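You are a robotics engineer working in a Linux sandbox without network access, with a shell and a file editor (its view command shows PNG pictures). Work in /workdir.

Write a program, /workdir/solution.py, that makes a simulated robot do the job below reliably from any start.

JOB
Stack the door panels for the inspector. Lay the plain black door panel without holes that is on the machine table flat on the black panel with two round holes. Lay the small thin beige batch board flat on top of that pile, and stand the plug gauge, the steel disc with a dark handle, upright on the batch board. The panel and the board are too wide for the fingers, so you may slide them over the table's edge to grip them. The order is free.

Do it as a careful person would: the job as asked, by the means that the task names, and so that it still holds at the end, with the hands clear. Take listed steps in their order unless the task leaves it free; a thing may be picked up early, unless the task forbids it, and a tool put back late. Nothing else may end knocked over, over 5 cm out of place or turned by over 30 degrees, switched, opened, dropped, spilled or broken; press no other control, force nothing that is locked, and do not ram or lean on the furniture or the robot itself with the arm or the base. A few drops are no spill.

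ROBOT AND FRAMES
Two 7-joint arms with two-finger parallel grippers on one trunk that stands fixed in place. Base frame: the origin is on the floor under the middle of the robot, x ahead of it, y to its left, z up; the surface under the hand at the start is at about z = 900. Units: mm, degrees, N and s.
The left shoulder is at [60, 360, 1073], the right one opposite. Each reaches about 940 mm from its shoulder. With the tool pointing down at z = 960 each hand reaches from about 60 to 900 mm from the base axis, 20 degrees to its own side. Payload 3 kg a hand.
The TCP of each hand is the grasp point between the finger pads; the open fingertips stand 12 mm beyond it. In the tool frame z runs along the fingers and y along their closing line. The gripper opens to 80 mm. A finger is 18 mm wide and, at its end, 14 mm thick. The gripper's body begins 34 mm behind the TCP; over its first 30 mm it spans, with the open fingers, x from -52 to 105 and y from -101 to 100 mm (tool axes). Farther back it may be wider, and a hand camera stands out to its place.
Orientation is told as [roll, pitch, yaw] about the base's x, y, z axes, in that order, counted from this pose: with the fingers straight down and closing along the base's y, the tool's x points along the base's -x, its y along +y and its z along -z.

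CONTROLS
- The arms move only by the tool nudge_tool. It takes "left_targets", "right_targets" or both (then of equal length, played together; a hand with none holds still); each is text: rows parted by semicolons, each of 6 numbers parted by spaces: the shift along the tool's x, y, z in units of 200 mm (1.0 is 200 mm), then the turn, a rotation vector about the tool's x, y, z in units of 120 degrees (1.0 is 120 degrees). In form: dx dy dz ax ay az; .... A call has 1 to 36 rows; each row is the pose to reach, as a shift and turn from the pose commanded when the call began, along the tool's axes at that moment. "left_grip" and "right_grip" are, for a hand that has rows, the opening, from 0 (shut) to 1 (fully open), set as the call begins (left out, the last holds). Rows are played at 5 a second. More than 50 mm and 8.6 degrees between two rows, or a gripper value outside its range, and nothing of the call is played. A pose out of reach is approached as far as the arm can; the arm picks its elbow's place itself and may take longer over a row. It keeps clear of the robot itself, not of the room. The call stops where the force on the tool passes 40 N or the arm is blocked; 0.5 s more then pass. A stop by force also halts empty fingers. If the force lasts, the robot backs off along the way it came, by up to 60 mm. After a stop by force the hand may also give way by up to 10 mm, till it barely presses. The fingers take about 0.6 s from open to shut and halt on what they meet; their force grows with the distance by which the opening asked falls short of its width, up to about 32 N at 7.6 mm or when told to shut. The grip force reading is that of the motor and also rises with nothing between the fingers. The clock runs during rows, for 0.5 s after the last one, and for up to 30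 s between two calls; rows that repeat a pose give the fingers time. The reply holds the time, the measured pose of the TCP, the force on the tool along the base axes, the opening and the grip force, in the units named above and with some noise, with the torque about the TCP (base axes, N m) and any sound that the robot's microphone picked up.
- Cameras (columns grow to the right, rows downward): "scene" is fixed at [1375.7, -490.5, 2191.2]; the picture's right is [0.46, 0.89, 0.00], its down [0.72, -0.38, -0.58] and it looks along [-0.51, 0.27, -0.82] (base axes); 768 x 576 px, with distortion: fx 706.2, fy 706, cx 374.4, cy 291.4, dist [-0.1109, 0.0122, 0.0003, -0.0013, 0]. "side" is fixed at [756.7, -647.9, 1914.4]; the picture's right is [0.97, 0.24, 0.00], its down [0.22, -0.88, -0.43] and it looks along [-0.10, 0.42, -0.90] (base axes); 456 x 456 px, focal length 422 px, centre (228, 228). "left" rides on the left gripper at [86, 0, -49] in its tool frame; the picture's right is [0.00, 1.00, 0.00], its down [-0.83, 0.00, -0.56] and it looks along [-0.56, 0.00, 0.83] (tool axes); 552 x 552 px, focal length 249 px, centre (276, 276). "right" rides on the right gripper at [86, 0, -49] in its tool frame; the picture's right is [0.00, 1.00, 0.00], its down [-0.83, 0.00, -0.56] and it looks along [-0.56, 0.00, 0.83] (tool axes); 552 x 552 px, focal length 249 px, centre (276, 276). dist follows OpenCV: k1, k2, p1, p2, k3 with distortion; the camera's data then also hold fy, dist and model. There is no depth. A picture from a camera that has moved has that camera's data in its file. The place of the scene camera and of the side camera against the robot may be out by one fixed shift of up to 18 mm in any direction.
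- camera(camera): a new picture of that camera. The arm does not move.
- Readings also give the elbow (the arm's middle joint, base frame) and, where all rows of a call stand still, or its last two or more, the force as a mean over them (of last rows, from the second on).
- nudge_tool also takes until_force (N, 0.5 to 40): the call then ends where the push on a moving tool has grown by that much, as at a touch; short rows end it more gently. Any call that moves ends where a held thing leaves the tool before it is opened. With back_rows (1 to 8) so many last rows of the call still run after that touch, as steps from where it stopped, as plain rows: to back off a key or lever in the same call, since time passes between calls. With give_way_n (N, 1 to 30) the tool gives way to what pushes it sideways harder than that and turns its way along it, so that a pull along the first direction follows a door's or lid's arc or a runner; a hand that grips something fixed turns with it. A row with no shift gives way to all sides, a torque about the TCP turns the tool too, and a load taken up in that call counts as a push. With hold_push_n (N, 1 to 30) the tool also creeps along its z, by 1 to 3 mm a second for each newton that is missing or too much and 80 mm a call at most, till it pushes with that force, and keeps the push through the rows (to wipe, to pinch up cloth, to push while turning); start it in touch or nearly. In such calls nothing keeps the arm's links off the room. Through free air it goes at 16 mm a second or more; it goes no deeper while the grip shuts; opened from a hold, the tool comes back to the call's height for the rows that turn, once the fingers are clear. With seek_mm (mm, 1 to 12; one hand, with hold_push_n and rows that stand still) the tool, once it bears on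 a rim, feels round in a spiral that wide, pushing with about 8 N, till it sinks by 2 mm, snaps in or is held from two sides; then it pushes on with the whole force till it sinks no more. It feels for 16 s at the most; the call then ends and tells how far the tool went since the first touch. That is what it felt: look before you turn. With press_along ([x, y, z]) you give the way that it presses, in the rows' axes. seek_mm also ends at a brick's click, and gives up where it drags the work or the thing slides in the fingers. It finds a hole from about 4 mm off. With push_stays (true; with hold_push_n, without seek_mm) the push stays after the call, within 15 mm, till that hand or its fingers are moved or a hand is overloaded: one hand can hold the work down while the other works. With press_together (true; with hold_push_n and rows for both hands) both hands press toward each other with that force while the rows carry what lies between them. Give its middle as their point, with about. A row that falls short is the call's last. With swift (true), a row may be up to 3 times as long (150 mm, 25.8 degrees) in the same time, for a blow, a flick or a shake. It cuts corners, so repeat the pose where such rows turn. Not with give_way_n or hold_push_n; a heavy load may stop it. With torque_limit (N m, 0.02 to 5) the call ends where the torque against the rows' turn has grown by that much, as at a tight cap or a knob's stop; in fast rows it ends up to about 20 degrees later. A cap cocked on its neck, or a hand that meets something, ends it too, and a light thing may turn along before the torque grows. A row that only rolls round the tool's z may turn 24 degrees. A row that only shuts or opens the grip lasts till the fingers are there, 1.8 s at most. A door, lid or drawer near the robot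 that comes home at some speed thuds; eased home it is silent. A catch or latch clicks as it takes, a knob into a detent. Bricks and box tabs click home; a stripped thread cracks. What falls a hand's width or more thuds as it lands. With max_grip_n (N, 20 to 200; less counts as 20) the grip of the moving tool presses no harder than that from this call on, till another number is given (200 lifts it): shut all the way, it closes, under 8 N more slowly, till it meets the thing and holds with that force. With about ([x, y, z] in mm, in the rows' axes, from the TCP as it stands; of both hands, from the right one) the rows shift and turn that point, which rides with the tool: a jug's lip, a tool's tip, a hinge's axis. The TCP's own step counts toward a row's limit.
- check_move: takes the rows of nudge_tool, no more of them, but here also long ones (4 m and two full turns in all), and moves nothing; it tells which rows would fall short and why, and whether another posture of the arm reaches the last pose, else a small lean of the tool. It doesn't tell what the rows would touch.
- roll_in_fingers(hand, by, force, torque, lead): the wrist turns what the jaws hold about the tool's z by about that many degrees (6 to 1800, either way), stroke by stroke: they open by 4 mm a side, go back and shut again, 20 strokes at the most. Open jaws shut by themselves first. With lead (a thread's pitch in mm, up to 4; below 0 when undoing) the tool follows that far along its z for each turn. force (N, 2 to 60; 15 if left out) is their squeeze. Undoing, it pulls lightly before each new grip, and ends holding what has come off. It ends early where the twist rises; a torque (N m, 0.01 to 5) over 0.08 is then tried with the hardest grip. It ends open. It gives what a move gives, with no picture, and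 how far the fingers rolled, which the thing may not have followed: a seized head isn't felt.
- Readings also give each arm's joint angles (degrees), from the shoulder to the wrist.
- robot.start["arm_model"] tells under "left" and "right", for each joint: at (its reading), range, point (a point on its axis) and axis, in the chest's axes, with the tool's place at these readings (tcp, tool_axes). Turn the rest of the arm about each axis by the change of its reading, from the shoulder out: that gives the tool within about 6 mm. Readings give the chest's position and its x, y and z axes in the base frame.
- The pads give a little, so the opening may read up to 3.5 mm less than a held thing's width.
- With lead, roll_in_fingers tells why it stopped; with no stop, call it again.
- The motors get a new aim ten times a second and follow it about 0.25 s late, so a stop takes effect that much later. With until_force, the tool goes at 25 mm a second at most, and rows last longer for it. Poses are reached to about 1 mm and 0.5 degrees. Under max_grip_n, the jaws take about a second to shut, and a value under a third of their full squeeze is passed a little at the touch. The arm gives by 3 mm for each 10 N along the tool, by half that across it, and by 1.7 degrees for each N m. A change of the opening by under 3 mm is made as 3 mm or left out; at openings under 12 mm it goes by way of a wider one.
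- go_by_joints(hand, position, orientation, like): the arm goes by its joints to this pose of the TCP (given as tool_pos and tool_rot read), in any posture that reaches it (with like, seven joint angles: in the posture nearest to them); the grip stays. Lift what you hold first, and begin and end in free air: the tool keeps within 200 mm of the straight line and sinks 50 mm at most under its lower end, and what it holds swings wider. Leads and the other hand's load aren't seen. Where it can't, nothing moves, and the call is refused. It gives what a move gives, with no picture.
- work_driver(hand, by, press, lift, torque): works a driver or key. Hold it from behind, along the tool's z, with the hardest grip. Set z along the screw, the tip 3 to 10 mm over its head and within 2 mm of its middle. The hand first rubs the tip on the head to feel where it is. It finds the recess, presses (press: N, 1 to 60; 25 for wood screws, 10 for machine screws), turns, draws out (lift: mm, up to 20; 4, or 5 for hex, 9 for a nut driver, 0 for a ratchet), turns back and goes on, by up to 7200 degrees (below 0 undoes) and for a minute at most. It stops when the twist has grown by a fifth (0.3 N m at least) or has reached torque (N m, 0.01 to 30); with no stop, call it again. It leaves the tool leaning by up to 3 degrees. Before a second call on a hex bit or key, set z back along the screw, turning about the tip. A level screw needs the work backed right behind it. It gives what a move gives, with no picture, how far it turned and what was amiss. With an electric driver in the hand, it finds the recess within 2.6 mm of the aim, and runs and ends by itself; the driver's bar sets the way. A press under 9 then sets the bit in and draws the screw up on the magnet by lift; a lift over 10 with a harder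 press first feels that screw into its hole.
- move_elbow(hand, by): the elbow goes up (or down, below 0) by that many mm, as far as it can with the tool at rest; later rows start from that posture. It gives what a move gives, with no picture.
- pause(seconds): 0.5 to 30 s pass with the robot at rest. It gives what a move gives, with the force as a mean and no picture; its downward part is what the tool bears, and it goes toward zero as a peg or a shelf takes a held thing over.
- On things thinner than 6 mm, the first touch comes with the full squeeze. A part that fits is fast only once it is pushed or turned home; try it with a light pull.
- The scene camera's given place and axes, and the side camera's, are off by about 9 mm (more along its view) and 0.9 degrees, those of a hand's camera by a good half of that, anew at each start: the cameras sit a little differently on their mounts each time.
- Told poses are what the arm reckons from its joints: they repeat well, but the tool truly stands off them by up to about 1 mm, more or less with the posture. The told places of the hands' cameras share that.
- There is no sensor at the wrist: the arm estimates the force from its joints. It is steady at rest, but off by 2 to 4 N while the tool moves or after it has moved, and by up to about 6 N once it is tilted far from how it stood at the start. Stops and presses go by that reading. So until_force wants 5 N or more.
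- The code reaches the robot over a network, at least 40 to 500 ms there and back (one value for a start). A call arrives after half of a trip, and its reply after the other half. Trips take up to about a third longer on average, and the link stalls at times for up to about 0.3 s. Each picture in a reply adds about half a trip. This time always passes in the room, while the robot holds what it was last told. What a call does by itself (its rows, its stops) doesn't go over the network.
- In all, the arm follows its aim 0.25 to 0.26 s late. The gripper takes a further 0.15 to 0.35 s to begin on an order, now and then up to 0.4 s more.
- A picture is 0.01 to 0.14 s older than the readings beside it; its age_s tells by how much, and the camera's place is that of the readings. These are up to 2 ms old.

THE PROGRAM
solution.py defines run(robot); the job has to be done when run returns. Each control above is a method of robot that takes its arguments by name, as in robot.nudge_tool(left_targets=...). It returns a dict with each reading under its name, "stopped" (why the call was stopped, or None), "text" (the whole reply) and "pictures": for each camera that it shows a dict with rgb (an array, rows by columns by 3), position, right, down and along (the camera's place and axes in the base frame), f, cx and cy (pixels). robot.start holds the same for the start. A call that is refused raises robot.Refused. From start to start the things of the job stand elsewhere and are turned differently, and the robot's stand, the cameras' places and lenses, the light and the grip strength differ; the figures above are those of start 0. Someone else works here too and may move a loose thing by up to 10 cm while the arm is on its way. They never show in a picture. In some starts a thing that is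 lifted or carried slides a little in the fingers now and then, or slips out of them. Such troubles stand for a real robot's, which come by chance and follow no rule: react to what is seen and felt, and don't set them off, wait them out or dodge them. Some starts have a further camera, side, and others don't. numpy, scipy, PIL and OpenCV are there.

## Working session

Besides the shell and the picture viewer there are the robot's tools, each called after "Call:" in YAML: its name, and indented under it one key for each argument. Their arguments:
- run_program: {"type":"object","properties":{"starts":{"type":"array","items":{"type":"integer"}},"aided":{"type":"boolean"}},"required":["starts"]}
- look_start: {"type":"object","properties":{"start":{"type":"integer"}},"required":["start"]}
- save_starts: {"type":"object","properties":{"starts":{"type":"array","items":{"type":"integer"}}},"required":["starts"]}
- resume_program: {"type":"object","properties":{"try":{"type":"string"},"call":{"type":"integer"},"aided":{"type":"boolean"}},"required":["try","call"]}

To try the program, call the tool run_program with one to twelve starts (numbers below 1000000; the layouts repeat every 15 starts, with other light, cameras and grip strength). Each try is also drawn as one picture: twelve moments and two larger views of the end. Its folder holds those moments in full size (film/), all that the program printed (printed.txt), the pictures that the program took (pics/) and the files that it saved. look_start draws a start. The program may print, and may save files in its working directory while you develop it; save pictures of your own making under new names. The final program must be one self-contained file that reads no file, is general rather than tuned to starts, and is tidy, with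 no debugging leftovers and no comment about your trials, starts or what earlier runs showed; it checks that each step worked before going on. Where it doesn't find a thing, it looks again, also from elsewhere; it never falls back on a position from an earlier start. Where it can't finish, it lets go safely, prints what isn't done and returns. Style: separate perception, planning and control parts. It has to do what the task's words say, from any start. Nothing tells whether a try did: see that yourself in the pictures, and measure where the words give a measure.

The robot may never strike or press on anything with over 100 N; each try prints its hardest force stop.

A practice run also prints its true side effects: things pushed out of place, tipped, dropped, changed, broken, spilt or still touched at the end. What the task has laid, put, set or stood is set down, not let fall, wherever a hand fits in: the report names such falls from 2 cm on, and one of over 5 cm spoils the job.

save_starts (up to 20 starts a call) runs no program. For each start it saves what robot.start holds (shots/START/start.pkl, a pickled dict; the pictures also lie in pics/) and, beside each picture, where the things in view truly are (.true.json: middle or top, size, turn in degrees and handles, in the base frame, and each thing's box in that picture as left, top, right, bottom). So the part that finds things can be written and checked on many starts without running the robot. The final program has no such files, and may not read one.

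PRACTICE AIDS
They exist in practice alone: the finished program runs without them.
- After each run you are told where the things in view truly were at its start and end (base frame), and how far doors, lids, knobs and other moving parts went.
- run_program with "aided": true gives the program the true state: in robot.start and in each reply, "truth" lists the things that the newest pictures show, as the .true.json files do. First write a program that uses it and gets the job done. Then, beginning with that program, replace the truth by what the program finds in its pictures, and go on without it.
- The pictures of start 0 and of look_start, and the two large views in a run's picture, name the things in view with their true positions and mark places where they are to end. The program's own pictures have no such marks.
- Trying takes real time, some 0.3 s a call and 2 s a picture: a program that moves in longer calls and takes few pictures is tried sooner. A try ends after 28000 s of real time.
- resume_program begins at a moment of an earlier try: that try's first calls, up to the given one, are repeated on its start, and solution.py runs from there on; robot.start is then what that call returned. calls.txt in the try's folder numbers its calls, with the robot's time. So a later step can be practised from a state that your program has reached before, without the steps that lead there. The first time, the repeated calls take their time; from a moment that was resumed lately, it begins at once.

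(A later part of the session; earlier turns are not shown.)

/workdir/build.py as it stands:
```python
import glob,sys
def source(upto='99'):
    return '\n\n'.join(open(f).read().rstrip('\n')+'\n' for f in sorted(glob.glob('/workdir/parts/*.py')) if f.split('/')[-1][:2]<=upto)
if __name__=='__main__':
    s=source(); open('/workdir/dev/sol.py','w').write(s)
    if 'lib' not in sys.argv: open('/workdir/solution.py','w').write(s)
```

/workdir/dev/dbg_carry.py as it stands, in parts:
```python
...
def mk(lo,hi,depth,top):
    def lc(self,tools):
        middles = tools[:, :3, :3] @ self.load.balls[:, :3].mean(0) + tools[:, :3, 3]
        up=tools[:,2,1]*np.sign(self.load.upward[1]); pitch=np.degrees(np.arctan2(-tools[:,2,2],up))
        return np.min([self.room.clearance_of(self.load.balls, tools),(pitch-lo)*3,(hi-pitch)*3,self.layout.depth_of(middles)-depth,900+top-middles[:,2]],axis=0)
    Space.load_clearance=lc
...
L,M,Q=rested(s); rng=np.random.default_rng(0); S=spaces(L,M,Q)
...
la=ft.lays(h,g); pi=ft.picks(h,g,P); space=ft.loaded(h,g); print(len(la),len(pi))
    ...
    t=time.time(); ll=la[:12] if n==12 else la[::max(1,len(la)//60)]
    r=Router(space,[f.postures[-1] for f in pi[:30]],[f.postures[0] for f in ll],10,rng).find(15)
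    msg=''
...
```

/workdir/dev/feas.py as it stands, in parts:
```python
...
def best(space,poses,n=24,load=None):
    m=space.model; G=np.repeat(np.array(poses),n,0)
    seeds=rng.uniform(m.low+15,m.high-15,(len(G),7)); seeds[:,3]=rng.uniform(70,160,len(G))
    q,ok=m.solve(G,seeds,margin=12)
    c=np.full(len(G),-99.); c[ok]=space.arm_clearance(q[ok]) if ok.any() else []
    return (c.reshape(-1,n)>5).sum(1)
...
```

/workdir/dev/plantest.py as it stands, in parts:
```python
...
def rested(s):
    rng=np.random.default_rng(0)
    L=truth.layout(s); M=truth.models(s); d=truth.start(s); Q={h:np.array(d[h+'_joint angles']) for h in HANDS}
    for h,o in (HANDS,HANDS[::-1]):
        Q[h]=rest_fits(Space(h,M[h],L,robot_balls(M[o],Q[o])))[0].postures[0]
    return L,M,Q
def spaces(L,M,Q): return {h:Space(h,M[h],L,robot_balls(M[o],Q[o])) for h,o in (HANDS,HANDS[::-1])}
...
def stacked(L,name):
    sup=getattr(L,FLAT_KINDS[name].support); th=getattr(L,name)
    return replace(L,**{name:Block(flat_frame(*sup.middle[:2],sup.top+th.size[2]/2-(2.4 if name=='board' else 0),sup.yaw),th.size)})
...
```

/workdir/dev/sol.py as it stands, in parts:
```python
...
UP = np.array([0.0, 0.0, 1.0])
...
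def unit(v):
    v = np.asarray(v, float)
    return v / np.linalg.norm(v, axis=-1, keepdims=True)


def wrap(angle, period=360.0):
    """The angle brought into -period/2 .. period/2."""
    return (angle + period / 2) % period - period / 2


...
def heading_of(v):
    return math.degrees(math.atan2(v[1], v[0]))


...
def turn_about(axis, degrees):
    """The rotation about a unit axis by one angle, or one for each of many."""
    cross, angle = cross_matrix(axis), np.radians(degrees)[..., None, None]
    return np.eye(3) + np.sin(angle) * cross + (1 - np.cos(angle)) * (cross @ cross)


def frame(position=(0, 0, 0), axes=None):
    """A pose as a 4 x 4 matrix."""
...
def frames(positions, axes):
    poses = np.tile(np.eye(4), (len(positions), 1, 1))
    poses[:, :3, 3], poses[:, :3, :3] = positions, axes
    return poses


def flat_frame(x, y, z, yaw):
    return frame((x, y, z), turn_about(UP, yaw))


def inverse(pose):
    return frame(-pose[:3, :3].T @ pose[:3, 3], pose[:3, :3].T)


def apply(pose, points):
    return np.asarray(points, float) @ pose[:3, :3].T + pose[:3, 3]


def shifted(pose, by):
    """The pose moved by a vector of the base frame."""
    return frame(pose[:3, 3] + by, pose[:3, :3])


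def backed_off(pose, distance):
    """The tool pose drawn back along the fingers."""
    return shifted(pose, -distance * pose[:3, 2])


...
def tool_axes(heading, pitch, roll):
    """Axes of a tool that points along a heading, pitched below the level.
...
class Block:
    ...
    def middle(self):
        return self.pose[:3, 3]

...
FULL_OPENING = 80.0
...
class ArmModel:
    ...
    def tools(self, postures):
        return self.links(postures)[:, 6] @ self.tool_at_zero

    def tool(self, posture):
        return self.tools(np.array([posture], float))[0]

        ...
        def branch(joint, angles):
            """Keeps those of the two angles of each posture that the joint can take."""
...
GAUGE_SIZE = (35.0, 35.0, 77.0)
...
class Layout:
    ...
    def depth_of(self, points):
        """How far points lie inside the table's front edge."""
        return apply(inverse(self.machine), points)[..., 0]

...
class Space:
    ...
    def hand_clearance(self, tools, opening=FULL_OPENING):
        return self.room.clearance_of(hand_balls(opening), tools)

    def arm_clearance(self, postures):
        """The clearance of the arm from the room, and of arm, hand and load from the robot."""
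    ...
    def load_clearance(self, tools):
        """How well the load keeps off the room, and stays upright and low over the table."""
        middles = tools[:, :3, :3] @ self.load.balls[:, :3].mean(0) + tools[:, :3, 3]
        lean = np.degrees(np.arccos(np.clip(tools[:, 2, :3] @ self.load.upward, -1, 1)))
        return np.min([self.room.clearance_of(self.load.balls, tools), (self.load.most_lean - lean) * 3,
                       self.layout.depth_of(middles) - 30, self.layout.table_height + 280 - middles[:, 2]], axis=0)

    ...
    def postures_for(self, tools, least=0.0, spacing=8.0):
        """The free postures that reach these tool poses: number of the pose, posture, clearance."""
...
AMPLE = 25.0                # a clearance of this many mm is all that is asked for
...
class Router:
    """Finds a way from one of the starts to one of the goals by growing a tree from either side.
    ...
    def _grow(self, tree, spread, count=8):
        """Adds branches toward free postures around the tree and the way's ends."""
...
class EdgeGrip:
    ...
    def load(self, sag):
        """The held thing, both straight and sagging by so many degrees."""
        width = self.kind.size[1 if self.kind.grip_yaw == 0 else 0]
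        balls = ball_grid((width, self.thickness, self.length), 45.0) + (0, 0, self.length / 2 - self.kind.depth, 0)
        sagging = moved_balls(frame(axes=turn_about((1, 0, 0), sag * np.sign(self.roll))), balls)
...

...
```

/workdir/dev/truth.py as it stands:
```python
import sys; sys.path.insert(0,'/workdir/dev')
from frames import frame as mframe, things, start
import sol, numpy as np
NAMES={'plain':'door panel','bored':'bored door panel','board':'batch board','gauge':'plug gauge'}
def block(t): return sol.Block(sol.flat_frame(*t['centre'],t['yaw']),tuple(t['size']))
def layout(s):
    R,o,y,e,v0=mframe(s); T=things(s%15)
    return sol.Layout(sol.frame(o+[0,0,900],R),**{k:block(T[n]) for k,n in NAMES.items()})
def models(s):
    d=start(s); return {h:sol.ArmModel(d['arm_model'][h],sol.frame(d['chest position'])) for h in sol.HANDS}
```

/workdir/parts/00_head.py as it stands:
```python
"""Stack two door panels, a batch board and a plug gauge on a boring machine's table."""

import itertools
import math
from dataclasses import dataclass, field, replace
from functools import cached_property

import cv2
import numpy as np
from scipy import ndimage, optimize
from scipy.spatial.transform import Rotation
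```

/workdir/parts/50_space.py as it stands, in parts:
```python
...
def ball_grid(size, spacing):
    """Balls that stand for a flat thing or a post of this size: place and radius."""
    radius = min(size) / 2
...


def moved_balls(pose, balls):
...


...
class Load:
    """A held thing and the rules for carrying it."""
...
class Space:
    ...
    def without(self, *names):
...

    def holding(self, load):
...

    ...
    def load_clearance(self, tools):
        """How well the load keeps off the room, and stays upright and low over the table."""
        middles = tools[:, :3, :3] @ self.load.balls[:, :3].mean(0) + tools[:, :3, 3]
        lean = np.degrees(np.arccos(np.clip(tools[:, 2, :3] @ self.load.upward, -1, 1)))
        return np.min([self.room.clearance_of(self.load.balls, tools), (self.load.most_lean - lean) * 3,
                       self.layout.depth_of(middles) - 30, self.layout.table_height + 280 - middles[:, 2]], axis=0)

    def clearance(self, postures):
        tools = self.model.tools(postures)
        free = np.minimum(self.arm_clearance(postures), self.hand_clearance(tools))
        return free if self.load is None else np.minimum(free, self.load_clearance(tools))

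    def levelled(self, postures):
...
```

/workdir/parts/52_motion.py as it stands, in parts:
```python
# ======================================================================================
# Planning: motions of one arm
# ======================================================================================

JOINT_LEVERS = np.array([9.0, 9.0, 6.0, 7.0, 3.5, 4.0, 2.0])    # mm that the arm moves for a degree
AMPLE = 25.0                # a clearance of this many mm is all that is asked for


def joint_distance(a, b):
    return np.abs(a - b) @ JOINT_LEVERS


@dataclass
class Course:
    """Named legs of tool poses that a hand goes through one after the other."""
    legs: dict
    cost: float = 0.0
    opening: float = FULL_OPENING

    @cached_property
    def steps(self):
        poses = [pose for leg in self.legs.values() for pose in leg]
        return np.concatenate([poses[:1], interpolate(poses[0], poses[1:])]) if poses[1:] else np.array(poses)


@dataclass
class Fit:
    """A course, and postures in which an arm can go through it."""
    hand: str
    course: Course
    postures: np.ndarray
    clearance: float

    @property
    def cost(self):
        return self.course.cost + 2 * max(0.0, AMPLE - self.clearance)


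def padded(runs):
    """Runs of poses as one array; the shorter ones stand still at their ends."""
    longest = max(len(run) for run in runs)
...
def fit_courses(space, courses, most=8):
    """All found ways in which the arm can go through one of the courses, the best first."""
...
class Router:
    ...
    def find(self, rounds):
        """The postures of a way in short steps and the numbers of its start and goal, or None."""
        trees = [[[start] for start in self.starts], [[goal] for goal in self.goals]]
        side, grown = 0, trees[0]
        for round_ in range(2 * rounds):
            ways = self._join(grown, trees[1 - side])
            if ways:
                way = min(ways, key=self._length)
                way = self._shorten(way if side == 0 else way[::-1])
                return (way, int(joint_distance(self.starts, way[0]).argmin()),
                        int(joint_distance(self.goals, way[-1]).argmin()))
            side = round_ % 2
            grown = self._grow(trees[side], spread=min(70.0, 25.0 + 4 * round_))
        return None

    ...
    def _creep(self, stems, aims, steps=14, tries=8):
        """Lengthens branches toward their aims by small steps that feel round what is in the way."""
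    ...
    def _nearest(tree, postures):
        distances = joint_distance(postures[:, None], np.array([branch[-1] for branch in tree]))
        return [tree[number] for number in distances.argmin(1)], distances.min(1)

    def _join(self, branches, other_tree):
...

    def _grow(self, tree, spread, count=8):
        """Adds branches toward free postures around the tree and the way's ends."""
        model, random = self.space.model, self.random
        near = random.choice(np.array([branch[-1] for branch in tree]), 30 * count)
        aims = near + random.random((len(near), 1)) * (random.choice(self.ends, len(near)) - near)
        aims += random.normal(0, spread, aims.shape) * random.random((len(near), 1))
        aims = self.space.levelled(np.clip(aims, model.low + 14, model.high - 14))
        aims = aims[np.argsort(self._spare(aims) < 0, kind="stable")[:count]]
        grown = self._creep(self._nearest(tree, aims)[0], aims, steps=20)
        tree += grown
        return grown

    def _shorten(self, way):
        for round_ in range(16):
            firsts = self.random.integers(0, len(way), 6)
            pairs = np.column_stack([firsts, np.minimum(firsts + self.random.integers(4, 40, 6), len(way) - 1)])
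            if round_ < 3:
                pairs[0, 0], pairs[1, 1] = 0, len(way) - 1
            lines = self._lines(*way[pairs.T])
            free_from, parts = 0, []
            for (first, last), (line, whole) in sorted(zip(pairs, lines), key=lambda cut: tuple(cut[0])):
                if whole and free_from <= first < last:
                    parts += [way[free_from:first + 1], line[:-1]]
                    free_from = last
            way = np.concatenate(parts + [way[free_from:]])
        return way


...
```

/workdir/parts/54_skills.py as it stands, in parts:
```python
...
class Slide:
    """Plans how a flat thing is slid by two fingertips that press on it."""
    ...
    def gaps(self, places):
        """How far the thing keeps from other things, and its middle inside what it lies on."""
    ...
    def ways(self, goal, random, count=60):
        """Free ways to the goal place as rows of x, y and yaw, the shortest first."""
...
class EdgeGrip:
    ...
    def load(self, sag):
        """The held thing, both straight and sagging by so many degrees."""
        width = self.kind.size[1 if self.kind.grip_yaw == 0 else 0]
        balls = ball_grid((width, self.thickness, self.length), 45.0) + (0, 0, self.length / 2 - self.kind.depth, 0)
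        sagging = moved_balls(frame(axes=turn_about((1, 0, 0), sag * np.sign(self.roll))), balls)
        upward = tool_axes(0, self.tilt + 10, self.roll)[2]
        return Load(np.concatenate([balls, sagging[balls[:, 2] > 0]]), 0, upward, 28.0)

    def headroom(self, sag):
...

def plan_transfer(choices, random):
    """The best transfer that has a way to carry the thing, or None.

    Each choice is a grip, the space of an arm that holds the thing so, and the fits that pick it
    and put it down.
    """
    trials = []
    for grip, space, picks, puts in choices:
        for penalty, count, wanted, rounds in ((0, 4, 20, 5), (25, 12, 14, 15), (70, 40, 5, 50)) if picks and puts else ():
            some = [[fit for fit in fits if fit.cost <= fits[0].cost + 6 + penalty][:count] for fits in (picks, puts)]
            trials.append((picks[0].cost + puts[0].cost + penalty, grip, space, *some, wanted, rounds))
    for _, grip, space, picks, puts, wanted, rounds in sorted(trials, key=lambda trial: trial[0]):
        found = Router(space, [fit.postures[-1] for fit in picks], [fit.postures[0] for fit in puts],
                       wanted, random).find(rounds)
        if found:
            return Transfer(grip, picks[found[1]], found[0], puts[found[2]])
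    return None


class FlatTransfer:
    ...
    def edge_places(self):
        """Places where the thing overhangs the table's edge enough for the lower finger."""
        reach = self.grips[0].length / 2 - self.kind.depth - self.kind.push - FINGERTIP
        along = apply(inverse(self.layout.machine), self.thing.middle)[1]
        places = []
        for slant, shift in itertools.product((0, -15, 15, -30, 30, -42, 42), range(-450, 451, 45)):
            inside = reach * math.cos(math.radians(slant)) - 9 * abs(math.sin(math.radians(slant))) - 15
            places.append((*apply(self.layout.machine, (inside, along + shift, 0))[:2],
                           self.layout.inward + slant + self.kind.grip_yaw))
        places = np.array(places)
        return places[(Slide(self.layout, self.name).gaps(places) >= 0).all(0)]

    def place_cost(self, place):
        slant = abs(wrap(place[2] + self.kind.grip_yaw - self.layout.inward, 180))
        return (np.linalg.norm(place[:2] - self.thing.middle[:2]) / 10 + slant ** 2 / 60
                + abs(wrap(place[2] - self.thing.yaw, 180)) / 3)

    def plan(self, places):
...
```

```bash
cd /workdir/dev; export OMP_NUM_THREADS=1 OPENBLAS_NUM_THREADS=1; python3 - <<'E'
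import sys; sys.argv=['',2]
src=open('dbg_carry.py').read().split('for rules in')[0]; exec(src)
mk(0,100,-100,400)
def desc(q):
    T=space.model.tool(q); p=apply(inverse(L.machine),T[:3,3]); hd=wrap(heading_of(T[:3,0])+90-L.inward)
    up=T[2,1]*-1; return 'u %4.0f v %4.0f z %3.0f hd %4.0f p %3.0f'%(*p,hd,np.degrees(np.arctan2(-T[2,2],up)))+' q '+str(q.round().astype(int).tolist())+' arm %.0f hand %.0f load %.0f'%(space.arm_clearance(q[None])[0],space.hand_clearance(T[None])[0],space.load_clearance(T[None])[0])
for f in pi[:21:3]: print('pick',desc(f.postures[-1]))
R=Router(space,[f.postures[-1] for f in pi[:30]],[f.postures[0] for f in la[:12]],10,rng)
trees=[[[s] for s in R.starts],[[g] for g in R.goals]]
for r in range(30):
    for t in trees: R._grow(t,50)
for t in trees:
    print(len(t),np.percentile([len(b) for b in t],[50,90,100]))
    tips=np.array([b[-1] for b in t]); v=apply(inverse(L.machine),space.model.tools(tips)[:,:3,3])[:,1]
    o=np.argsort(v if t is trees[0] else -v)
    for k in o[:16:2]: print('  ',desc(tips[k]))
i,q,c=space.postures_for([frame(apply(L.machine,(-30,-40,240)),tool_axes(L.inward-30,80,-90)),frame(apply(L.machine,(-60,40,300)),tool_axes(L.inward,60,-90))],10,14)
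for k in q: print('pass',desc(k))
E
```

```text
375 21
pick u   -4 v  120 z 183 hd  -30 p  30 q [-96, -32, -29, 155, 44, 78, -32] arm 53 hand 101 load 17
pick u   -4 v  120 z 183 hd  -30 p  30 q [-56, -70, -67, 158, -1, 60, 6] arm 40 hand 101 load 17
pick u   -8 v   83 z 183 hd  -42 p  30 q [-102, -31, -22, 154, 41, 88, -39] arm 40 hand 84 load 14
pick u   -8 v  173 z 183 hd  -42 p  30 q [138, 63, 105, 142, 0, 73, -4] arm 59 hand 86 load 19
pick u    0 v  110 z 183 hd  -15 p  30 q [0, 56, -138, 160, 78, 115, -44] arm 19 hand 93 load 37
pick u    0 v  110 z 183 hd  -15 p  30 q [-111, -41, -13, 164, 56, 71, -28] arm 16 hand 93 load 37
pick u   -8 v   83 z 183 hd  -42 p  30 q [-53, -72, -67, 157, -2, 70, 2] arm 8 hand 84 load 14
261 [ 30.  61. 141.]
   u   42 v   23 z 178 hd  -67 p  40 q [-47, -49, -53, 153, 12, 78, -19] arm 13 hand 15 load 20
   u   43 v   25 z 187 hd  -73 p  46 q [-50, -44, -46, 150, 11, 81, -23] arm 17 hand 12 load 14
   u   33 v   28 z 187 hd  -76 p  51 q [-50, -46, -44, 150, 6, 82, -22] arm 11 hand 22 load 11
   u   -8 v   38 z 183 hd  -42 p  30 q [-80, -51, -42, 163, 28, 77, -22] arm 14 hand 70 load 35
   u   -8 v   38 z 183 hd  -42 p  30 q [88, 44, 150, 162, 36, 83, -30] arm 14 hand 70 load 35
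   u   82 v   44 z 147 hd  -55 p  14 q [19, 15, -132, 147, 62, 108, -59] arm 18 hand 20 load 33
   u    1 v   51 z 194 hd  -54 p  34 q [117, 50, 130, 154, 18, 81, -20] arm 11 hand 64 load 24
   u   71 v   52 z 173 hd  -53 p  18 q [-42, -44, -66, 153, 31, 72, -27] arm 44 hand 14 load 23
252 [ 61. 101. 206.]
   u  203 v -134 z 264 hd   93 p  55 q [-9, -25, -19, 131, -39, 89, -151] arm 56 hand 22 load 41
   u   12 v -163 z 153 hd -168 p  50 q [-52, -32, 4, 151, 8, 100, -83] arm 14 hand 60 load 14
   u   12 v -163 z 153 hd -168 p  50 q [-52, -32, 4, 151, 8, 100, -83] arm 14 hand 60 load 14
   u  227 v -204 z 151 hd  161 p  24 q [10, 36, -53, 94, 2, 126, -118] arm 71 hand 75 load 16
   u   18 v -207 z 199 hd -165 p  57 q [-45, -39, 4, 148, 12, 102, -73] arm 11 hand 79 load 16
   u   42 v -220 z 234 hd -180 p  65 q [-31, -38, -1, 143, 5, 100, -77] arm 53 hand 68 load 39
   u  257 v -223 z 188 hd -160 p  39 q [9, 31, -66, 95, 32, 125, -87] arm 13 hand 80 load 13
   u  254 v -232 z 331 hd -165 p  87 q [-40, -16, 4, 111, 2, 87, -66] arm 42 hand 24 load 26
pass u  -60 v   40 z 300 hd    0 p  60 q [-132, -71, 5, 155, 34, 93, 7] arm 21 hand 61 load 73
pass u  -60 v   40 z 300 hd    0 p  60 q [-111, -72, -6, 157, 22, 84, 21] arm 34 hand 61 load 73
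pass u  -60 v   40 z 300 hd    0 p  60 q [-93, -75, -15, 158, 10, 79, 35] arm 41 hand 61 load 73
pass u  -60 v   40 z 300 hd    0 p  60 q [-77, -81, -23, 158, -4, 78, 49] arm 12 hand 61 load 73
```

```bash
cd /workdir; python3 - <<'E'
s=open('parts/52_motion.py').read()
a=s.index('    def _grow(self'); b=s.index('    def _shorten')
s=s[:a]+'''    def _free_postures(self, count=1200):
        """Free postures whose tools are scattered around the straight ways between the ends."""
        space, random = self.space, self.random
        first, last = (random.choice(space.model.tools(ends), count) for ends in (self.starts, self.goals))
        places = first[:, :3, 3] + random.random((count, 1)) * (last - first)[:, :3, 3]
        places += random.normal((0, 0, 50), (80, 80, 70), (count, 3))
        axes = np.where(random.random((count, 1, 1)) < 0.5, first, last)[:, :3, :3]
        tilt_axis = np.eye(3)[1 if space.load is None else space.load.level_axis]
        tools = frames(places, turn_about(UP, random.normal(0, 50, count)) @ axes
                       @ turn_about(tilt_axis, random.normal(0, 30, count)))
        tools = tools[space.tool_clearance(tools) > self.wanted + 4]
        source, postures, _ = space.postures_for(tools, self.wanted + 4, spacing=15.0)
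        return postures[random.random(len(source)) < 5 / np.bincount(source)[source]]

    def _grow(self, tree, other_tree, aims, count=10):
        """Adds branches toward some of the aims, those near both trees first; gives the rest too."""
        stems, distances = self._nearest(tree, aims)
        order = distances * self.random.uniform(0.7, 1.5, len(aims)) + 0.6 * self._nearest(other_tree, aims)[1]
        chosen = np.argsort(order + 1e4 * (distances < 4 * self.STEP))[:count]
        grown = self._creep([stems[number] for number in chosen], aims[chosen], steps=22)
        tree += grown
        return grown, np.delete(aims, chosen, axis=0)

'''+s[b:]
s=s.replace('''        side, grown = 0, trees[0]
''','''        side, grown, aims = 0, trees[0], [np.zeros((0, 7))] * 2
''')
s=s.replace('''            side = round_ % 2
            grown = self._grow(trees[side], spread=min(70.0, 25.0 + 4 * round_))
''','''            if round_ % 10 == 0:
                more = self._free_postures()
                aims = [np.concatenate([own, more]) for own in aims]
            side = round_ % 2
            if not len(aims[side]):
                break
            grown, aims[side] = self._grow(trees[side], trees[1 - side], aims[side])
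''')
s=s.replace('''        distances = joint_distance(postures[:, None], np.array([branch[-1] for branch in tree]))
        return [tree[number] for number in distances.argmin(1)], distances.min(1)
''','''        tips = spatial.cKDTree([branch[-1] * JOINT_LEVERS for branch in tree])
        distances, numbers = tips.query(postures * JOINT_LEVERS, p=1)
        return [tree[number] for number in numbers], distances
''')
open('parts/52_motion.py','w').write(s)
s=open('parts/00_head.py').read().replace('ndimage, optimize','ndimage, optimize, spatial'); open('parts/00_head.py','w').write(s)
s=open('parts/50_space.py').read()
s=s.replace('''    def clearance(self, postures):
        tools = self.model.tools(postures)
        free = np.minimum(self.arm_clearance(postures), self.hand_clearance(tools))
        return free if self.load is None else np.minimum(free, self.load_clearance(tools))
''','''    def tool_clearance(self, tools):
        free = self.hand_clearance(tools)
        return free if self.load is None else np.minimum(free, self.load_clearance(tools))

    def clearance(self, postures):
        return np.minimum(self.arm_clearance(postures), self.tool_clearance(self.model.tools(postures)))
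''')
open('parts/50_space.py','w').write(s)
E
python3 build.py lib; cd dev; export OMP_NUM_THREADS=1 OPENBLAS_NUM_THREADS=1; sed -i 's/.find(15)/.find(25)/' dbg_carry.py; python3 dbg_carry.py 2 > /tmp/a.txt & python3 dbg_carry.py 12; wait; cat /tmp/a.txt
```

```text
402 47
12 (12, 68, 30, 280) 12 len 113 laycost 10 maxpitch 65 minpitch 30 mindepth 53 top 208 1.4
12 (12, 68, 30, 280) 400 len 66 laycost 67 maxpitch 63 minpitch 26 mindepth 56 top 155 0.4
12 (12, 100, 30, 280) 12 len 117 laycost 10 maxpitch 78 minpitch 30 mindepth 41 top 195 3.4
12 (12, 100, 30, 280) 400 len 61 laycost 137 maxpitch 65 minpitch 30 mindepth 56 top 156 0.4
12 (0, 68, -10, 280) 12 len 76 laycost 10 maxpitch 32 minpitch 6 mindepth 31 top 175 2.0
12 (0, 68, -10, 280) 400 len 47 laycost 117 maxpitch 32 minpitch 18 mindepth 7 top 149 0.5
12 (12, 100, -10, 280) 12 len 96 laycost 10 maxpitch 85 minpitch 30 mindepth 26 top 162 0.7
12 (12, 100, -10, 280) 400 len 70 laycost 134 maxpitch 76 minpitch 30 mindepth 38 top 175 1.1
12 (0, 100, -100, 400) 12 len 98 laycost 10 maxpitch 90 minpitch 30 mindepth 22 top 227 0.8
12 (0, 100, -100, 400) 400 len 63 laycost 137 maxpitch 77 minpitch 30 mindepth 29 top 208 0.7
375 21
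2 (12, 68, 30, 280) 12  3.6
2 (12, 68, 30, 280) 400  3.5
2 (12, 100, 30, 280) 12  3.7
2 (12, 100, 30, 280) 400 len 84 laycost 117 maxpitch 78 minpitch 30 mindepth 40 top 183 1.4
2 (0, 68, -10, 280) 12  3.9
2 (0, 68, -10, 280) 400  3.8
2 (12, 100, -10, 280) 12 len 112 laycost 14 maxpitch 90 minpitch 30 mindepth 21 top 183 1.2
2 (12, 100, -10, 280) 400 len 100 laycost 117 maxpitch 85 minpitch 30 mindepth 2 top 210 0.8
2 (0, 100, -100, 400) 12 len 113 laycost 14 maxpitch 90 minpitch 30 mindepth -14 top 253 1.0
2 (0, 100, -100, 400) 400 len 82 laycost 117 maxpitch 78 minpitch 30 mindepth 7 top 193 0.8
```

```bash
cd /workdir; python3 - <<'E'
s=open('parts/50_space.py').read()
s=s.replace('''                       self.layout.depth_of(middles) - 30, self.layout.table_height + 280 - middles[:, 2]], axis=0)
''','''                       10 + self.layout.depth_of(middles) / 5,
                       10 + (self.layout.table_height + 330 - middles[:, 2]) / 10], axis=0)
''')
open('parts/50_space.py','w').write(s)
s=open('parts/54_skills.py').read()
s=s.replace('''        upward = tool_axes(0, self.tilt + 10, self.roll)[2]
        return Load(np.concatenate([balls, sagging[balls[:, 2] > 0]]), 0, upward, 28.0)
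''','''        return Load(np.concatenate([balls, sagging[balls[:, 2] > 0]]), 0, tool_axes(0, 58, self.roll)[2], 40.0)
''')
a=s.index('    trials = []\n    for grip, space'); b=s.index('    for _, grip, space, picks, puts, wanted')
s=s[:a]+'''    trials = []
    for (grip, space, picks, puts), (penalty, count, wanted, rounds) in itertools.product(choices, CARRY_TRIALS):
        if picks and puts:
            some = [spread_out(fits, 6 + penalty, count) for fits in (picks, puts)]
            trials.append((picks[0].cost + puts[0].cost + penalty, grip, space, *some, wanted, rounds))
'''+s[b:]
s=s.replace('''def plan_transfer(''','''# Ever more lenient searches for a way to carry: added cost, fits tried, clearance wanted, rounds.
CARRY_TRIALS = ((0, 6, 20, 4), (20, 16, 15, 8), (50, 30, 10, 20), (130, 60, 10, 30), (200, 60, 5, 30))


def spread_out(fits, leeway, count):
    """Up to so many of the sorted fits that cost at most leeway more than the best."""
    good = [fit for fit in fits if fit.cost <= fits[0].cost + leeway]
    return good[::math.ceil(len(good) / count)]


def plan_transfer(''')
s=s.replace('''    def place_cost(self, place):
        slant = abs(wrap(place[2] + self.kind.grip_yaw - self.layout.inward, 180))
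        return (np.linalg.norm(place[:2] - self.thing.middle[:2]) / 10 + slant ** 2 / 60
                + abs(wrap(place[2] - self.thing.yaw, 180)) / 3)
''','''    def place_cost(self, place):
        distance, turn = np.linalg.norm(place[:2] - self.thing.middle[:2]), abs(wrap(place[2] - self.thing.yaw, 180))
        slant = wrap(place[2] + self.kind.grip_yaw - self.layout.inward, 180)
        return 0.0 if distance + turn < 1 else 25 + distance / 10 + turn / 3 + slant ** 2 / 60
''')
s=s.replace('''        places = np.array(places)
        return places[(Slide(self.layout, self.name).gaps(places) >= 0).all(0)]
''','''        slide, places = Slide(self.layout, self.name), np.array(places)
        return [place for place in places[(slide.gaps(places) >= 0).all(0)]
                if next(slide.ways(place, self.random, 16), None) is not None]
''')
s=s.replace('''    cost: float = 0.0
    opening''','''XX''')
s+='''

# ======================================================================================
# Planning: the gauge
# ======================================================================================

@dataclass(frozen=True)
class HandleGrip:
    """How the gauge sits in fingers that close level across its handle."""
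    pitch: float            # of the fingers when the gauge is upright
    roll: float
    short: float = 0.0      # the TCP stops this far before the handle's axis

    @property
    def hold(self):
        """The tool's pose in the frame of the gauge's middle."""
        return backed_off(frame((0, 0, GAUGE_SIZE[2] / 2 - 22), tool_axes(0, self.pitch, self.roll)), self.short)

    def load(self, most_lean):
        balls = moved_balls(inverse(self.hold), ball_grid(GAUGE_SIZE, 15.0))
        return Load(balls, 1, self.hold[2, :3], most_lean)

    def pick(self, gauge_pose):
        grasp = gauge_pose @ self.hold
        return Course({"ready": [backed_off(grasp, 58)], "reach": [grasp], "lift": [shifted(grasp, 35 * UP)]},
                      (90 - self.pitch) / 4)

    def put(self, foot, heading):
        standing = flat_frame(*(foot + GAUGE_SIZE[2] / 2 * UP), heading) @ self.hold
        return Course({"above": [shifted(standing, 35 * UP)], "land": [standing], "leave": [backed_off(standing, 62)]})


def is_upright(gauge):
    return gauge.pose[2, 2] > 0.9


class GaugeTransfer:
    """Plans how the gauge, standing or lying, gets upright onto one of some spots."""

    HEADINGS = range(0, 360, 20)

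    def __init__(self, spaces, feet, random):
        self.spaces, self.feet, self.random = spaces, feet, random
        self.gauge = next(iter(spaces.values())).layout.gauge
        if is_upright(self.gauge):
            self.grips = [HandleGrip(90, 0), HandleGrip(68, 0)] + [HandleGrip(pitch, 180) for pitch in (68, 48, 30)]
            self.poses = [flat_frame(*self.gauge.middle, heading) for heading in self.HEADINGS]
        else:
            self.grips = [HandleGrip(pitch, 180, 6.0) for pitch in (20, 12)]
            axis = self.gauge.pose[:3, 2]
            level = unit(np.cross(UP, axis))
            self.poses = [frame(self.gauge.middle, np.column_stack([np.cross(level, axis), level, axis]))]

    def loaded(self, hand, grip):
        return self.spaces[hand].without("gauge").holding(grip.load(35.0 if is_upright(self.gauge) else 125.0))

    @staticmethod
    def _fit(space, courses, least):
        return fit_courses(space, [course for course in courses
                                   if space.hand_clearance(course.steps).min() >= least], most=5)

    def puts(self, hand, grip):
        return self._fit(self.loaded(hand, grip),
                         [grip.put(foot, heading) for foot in self.feet for heading in self.HEADINGS], 8)

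    def plan(self):
        least = 8 if is_upright(self.gauge) else 0
        choices = []
        for hand, grip in itertools.product(self.spaces, self.grips):
            picks = self._fit(self.loaded(hand, grip), [grip.pick(pose) for pose in self.poses], least)
            choices.append((grip, self.loaded(hand, grip), picks, self.puts(hand, grip) if picks else []))
        return plan_transfer(choices, self.random)
'''
open('parts/54_skills.py','w').write(s)
s=open('parts/52_motion.py').read()
s=s.replace('''    opening: float = FULL_OPENING

    @cached''','''    opening: float = FULL_OPENING
    place: np.ndarray = None    # where the thing lies that the course picks up

    @cached''')
open('parts/52_motion.py','w').write(s)
s=open('dev/plantest.py').read()
s+='''    S=spaces(L,M,Q); t=time.time(); tr=GaugeTransfer(S,[np.array([*L.board.middle[:2],L.board.top])],rng).plan()
    print(s,'gauge',tr and (tr.pick.hand,tr.grip,round(tr.pick.clearance),round(tr.put.clearance),len(tr.way)),'t %.1f'%(time.time()-t))
'''
open('dev/plantest.py','w').write(s)
E
python3 build.py lib; cd dev; export OMP_NUM_THREADS=1 OPENBLAS_NUM_THREADS=1; python3 plantest.py 0 1 2 3 4 5 6 > /tmp/a.txt 2>&1 &  python3 plantest.py 7 8 9 10 11 12 13 14 >/tmp/b.txt 2>&1; wait; cat /tmp/a.txt /tmp/b.txt | grep -v board; cat /tmp/a.txt /tmp/b.txt | grep board | grep NONE
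```

```text
0 plain right roll 90 tilt 30 spot (43,7,105) cl 31 | lay head 12 cost 10 cl 34 | carry 52 cl 20 z 1136 | way 9 stroke left 9 cost 6 cl 24 t1 2.8 t 2.9
0 gauge ('right', HandleGrip(pitch=68, roll=0, short=0.0), 72, 107, 23) t 0.3
1 plain right roll 90 tilt 30 spot (43,-19,105) cl 81 | lay head 149 cost 10 cl 38 | carry 115 cl 21 z 1198 | way 12 stroke right 12 cost 11 cl 47 t1 4.3 t 4.5
1 gauge ('right', HandleGrip(pitch=90, roll=0, short=0.0), 52, 65, 27) t 0.4
2 plain left roll 90 tilt 30 spot (35,98,60) cl 24 | lay head 8 cost 32 cl 46 | carry 64 cl 15 z 1201 | way 11 stroke left 6 cost 162 cl 18 t1 5.6 t 5.8
2 gauge None t 0.1
3 plain right roll 90 tilt 50 spot (43,-63,105) cl 77 | lay head 174 cost 0 cl 32 | carry 67 cl 8 z 1171 | way 8 stroke left 8 cost 30 cl 42 t1 2.5 t 2.7
3 gauge ('right', HandleGrip(pitch=90, roll=0, short=0.0), 104, 42, 17) t 0.3
4 plain right roll 90 tilt 50 spot (43,-57,105) cl 75 | lay head 165 cost 0 cl 56 | carry 79 cl 5 z 1153 | way 9 stroke left 9 cost 30 cl 58 t1 3.0 t 3.2
4 gauge None t 0.1
5 plain right roll 90 tilt 50 spot (43,-175,105) cl 34 | lay head 18 cost 0 cl 45 | carry 107 cl 20 z 1140 | way 8 stroke left 8 cost 11 cl 35 t1 3.7 t 3.9
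5 gauge ('left', HandleGrip(pitch=68, roll=0, short=0.0), 72, 107, 24) t 0.2
6 plain right roll 90 tilt 50 spot (43,-215,105) cl 31 | lay head -90 cost 0 cl 86 | carry 40 cl 22 z 1176 | way 16 stroke left 16 cost 30 cl 34 t1 4.7 t 4.8
6 gauge ('left', HandleGrip(pitch=68, roll=0, short=0.0), 86, 63, 17) t 0.4
7 plain right roll -90 tilt 30 spot (48,4,90) cl 48 | lay head -28 cost 44 cl 30 | carry 74 cl 20 z 1179 | way 7 stroke left 7 cost 11 cl 59 t1 4.7 t 4.9
7 gauge ('right', HandleGrip(pitch=90, roll=0, short=0.0), 52, 68, 19) t 0.4
8 plain right roll 90 tilt 50 spot (43,-152,105) cl 35 | lay head -168 cost 22 cl 32 | carry 43 cl 16 z 1137 | way 12 stroke right 12 cost 24 cl 23 t1 5.3 t 5.5
8 gauge ('right', HandleGrip(pitch=90, roll=0, short=0.0), 45, 61, 43) t 0.4
9 plain right roll -90 tilt 50 spot (43,-73,105) cl 68 | lay head -6 cost 0 cl 36 | carry 36 cl 14 z 1163 | way 10 stroke left 10 cost 6 cl 22 t1 3.9 t 4.1
9 gauge ('right', HandleGrip(pitch=90, roll=0, short=0.0), 94, 68, 34) t 0.3
10 plain left roll -90 tilt 30 spot (48,85,90) cl 58 | lay head 40 cost 10 cl 73 | carry 119 cl 20 z 1133 | way 7 stroke left 7 cost 43 cl 30 t1 5.2 t 5.4
10 gauge ('left', HandleGrip(pitch=68, roll=0, short=0.0), 82, 106, 21) t 0.2
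11 plain right roll 90 tilt 50 spot (43,-243,105) cl 39 | lay head 11 cost 0 cl 46 | carry 92 cl 21 z 1194 | way 16 stroke left 16 cost 48 cl 26 t1 3.7 t 3.9
11 gauge ('left', HandleGrip(pitch=68, roll=0, short=0.0), 50, 106, 23) t 0.4
12 plain left roll -90 tilt 50 spot (35,27,60) cl 18 | lay head -165 cost 22 cl 86 | carry 76 cl 2 z 1185 | way 13 stroke left 13 cost 48 cl 17 t1 5.2 t 5.5
12 gauge None t 0.1
13 plain right roll -90 tilt 50 spot (43,-63,105) cl 33 | lay head -7 cost 0 cl 56 | carry 38 cl 9 z 1137 | way 6 stroke left 6 cost 30 cl 40 t1 3.1 t 3.3
13 gauge ('right', HandleGrip(pitch=68, roll=0, short=0.0), 56, 106, 40) t 0.3
14 plain right roll 90 tilt 50 spot (43,-170,105) cl 27 | lay head -21 cost 82 cl 24 | carry 63 cl 10 z 1166 | way 10 stroke right 10 cost 30 cl 27 t1 2.9 t 3.1
14 gauge ('right', HandleGrip(pitch=90, roll=0, short=0.0), 35, 35, 12) t 0.4
```

```bash
cd /workdir; python3 - <<'E'
s=open('parts/54_skills.py').read()
s=s.replace('''            self.grips = [HandleGrip(90, 0), HandleGrip(68, 0)] + [HandleGrip(pitch, 180) for pitch in (68, 48, 30)]
''','''            self.grips = [HandleGrip(pitch, roll) for pitch, roll in
                          ((90, 0), (70, 0), (56, 0), (48, 0), (68, 180), (45, 180), (20, 180), (10, 180))]
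''')
s=s.replace('''        return Course({"ready": [backed_off(grasp, 58)], "reach": [grasp], "lift": [shifted(grasp, 35 * UP)]},
                      (90 - self.pitch) / 4)
''','''        raised = shifted(grasp, 10 * UP)
        return Course({"ready": [backed_off(grasp, 58)], "reach": [grasp], "lift": [raised, backed_off(raised, 35)]},
                      (90 - self.pitch) / 4)
''')
s=s.replace("least = 8 if is_upright","least = 3 if is_upright")
s=s.replace('''    def _fit(space, courses, least):
        return fit_courses(space, [course for course in courses
                                   if space.hand_clearance(course.steps).min() >= least], most=5)
''','''    def _fit(space, courses, least):
        gaps = [space.hand_clearance(course.steps).min() for course in courses]
        return fit_courses(space, [replace(course, cost=course.cost + max(0.0, AMPLE - gap))
                                   for course, gap in zip(courses, gaps) if gap >= least], most=5)
''')
open('parts/54_skills.py','w').write(s)
E
python3 build.py lib; cd dev; export OMP_NUM_THREADS=1 OPENBLAS_NUM_THREADS=1; python3 - <<'E'
from plantest import *
for s in (2,4,12):
    L,M,Q=rested(s); rng=np.random.default_rng(0); L=stacked(stacked(L,'plain'),'board'); S=spaces(L,M,Q)
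    G=GaugeTransfer(S,[np.array([*L.board.middle[:2],L.board.top])],rng)
    for g in G.grips:
        sp=G.loaded('left',g); gaps=[sp.hand_clearance(g.pick(p).steps).min() for p in G.poses]
        print('  ',g,round(max(gaps),1),np.argmax(gaps)*20-L.inward)
    tr=G.plan()
    print(s,'gauge',tr and (tr.pick.hand,tr.grip,round(tr.pick.clearance),round(tr.put.clearance),len(tr.way)))
E
```

```text
   HandleGrip(pitch=90, roll=0, short=0.0) -39.1 -25.0
   HandleGrip(pitch=70, roll=0, short=0.0) -31.9 -5.0
   HandleGrip(pitch=56, roll=0, short=0.0) -10.8 -5.0
   HandleGrip(pitch=48, roll=0, short=0.0) -3.2 -5.0
   HandleGrip(pitch=68, roll=180, short=0.0) -38.0 -25.0
   HandleGrip(pitch=45, roll=180, short=0.0) -40.0 -45.0
   HandleGrip(pitch=20, roll=180, short=0.0) -16.0 -5.0
   HandleGrip(pitch=10, roll=180, short=0.0) 1.2 -5.0
2 gauge None
   HandleGrip(pitch=90, roll=0, short=0.0) -38.0 165.0
   HandleGrip(pitch=70, roll=0, short=0.0) -16.9 365.0
   HandleGrip(pitch=56, roll=0, short=0.0) -0.6 365.0
   HandleGrip(pitch=48, roll=0, short=0.0) 7.6 345.0
   HandleGrip(pitch=68, roll=180, short=0.0) -38.0 105.0
   HandleGrip(pitch=45, roll=180, short=0.0) -31.9 285.0
   HandleGrip(pitch=20, roll=180, short=0.0) 0.1 365.0
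   HandleGrip(pitch=10, roll=180, short=0.0) 5.8 325.0
4 gauge ('right', HandleGrip(pitch=48, roll=0, short=0.0), 30, 40, 53)
   HandleGrip(pitch=90, roll=0, short=0.0) -38.0 0.0
   HandleGrip(pitch=70, roll=0, short=0.0) -14.0 0.0
   HandleGrip(pitch=56, roll=0, short=0.0) 1.7 0.0
   HandleGrip(pitch=48, roll=0, short=0.0) 7.6 0.0
   HandleGrip(pitch=68, roll=180, short=0.0) -40.0 0.0
   HandleGrip(pitch=45, roll=180, short=0.0) -30.6 60.0
   HandleGrip(pitch=20, roll=180, short=0.0) 3.2 0.0
   HandleGrip(pitch=10, roll=180, short=0.0) 5.8 0.0
12 gauge ('left', HandleGrip(pitch=48, roll=0, short=0.0), 28, 88, 46)
```

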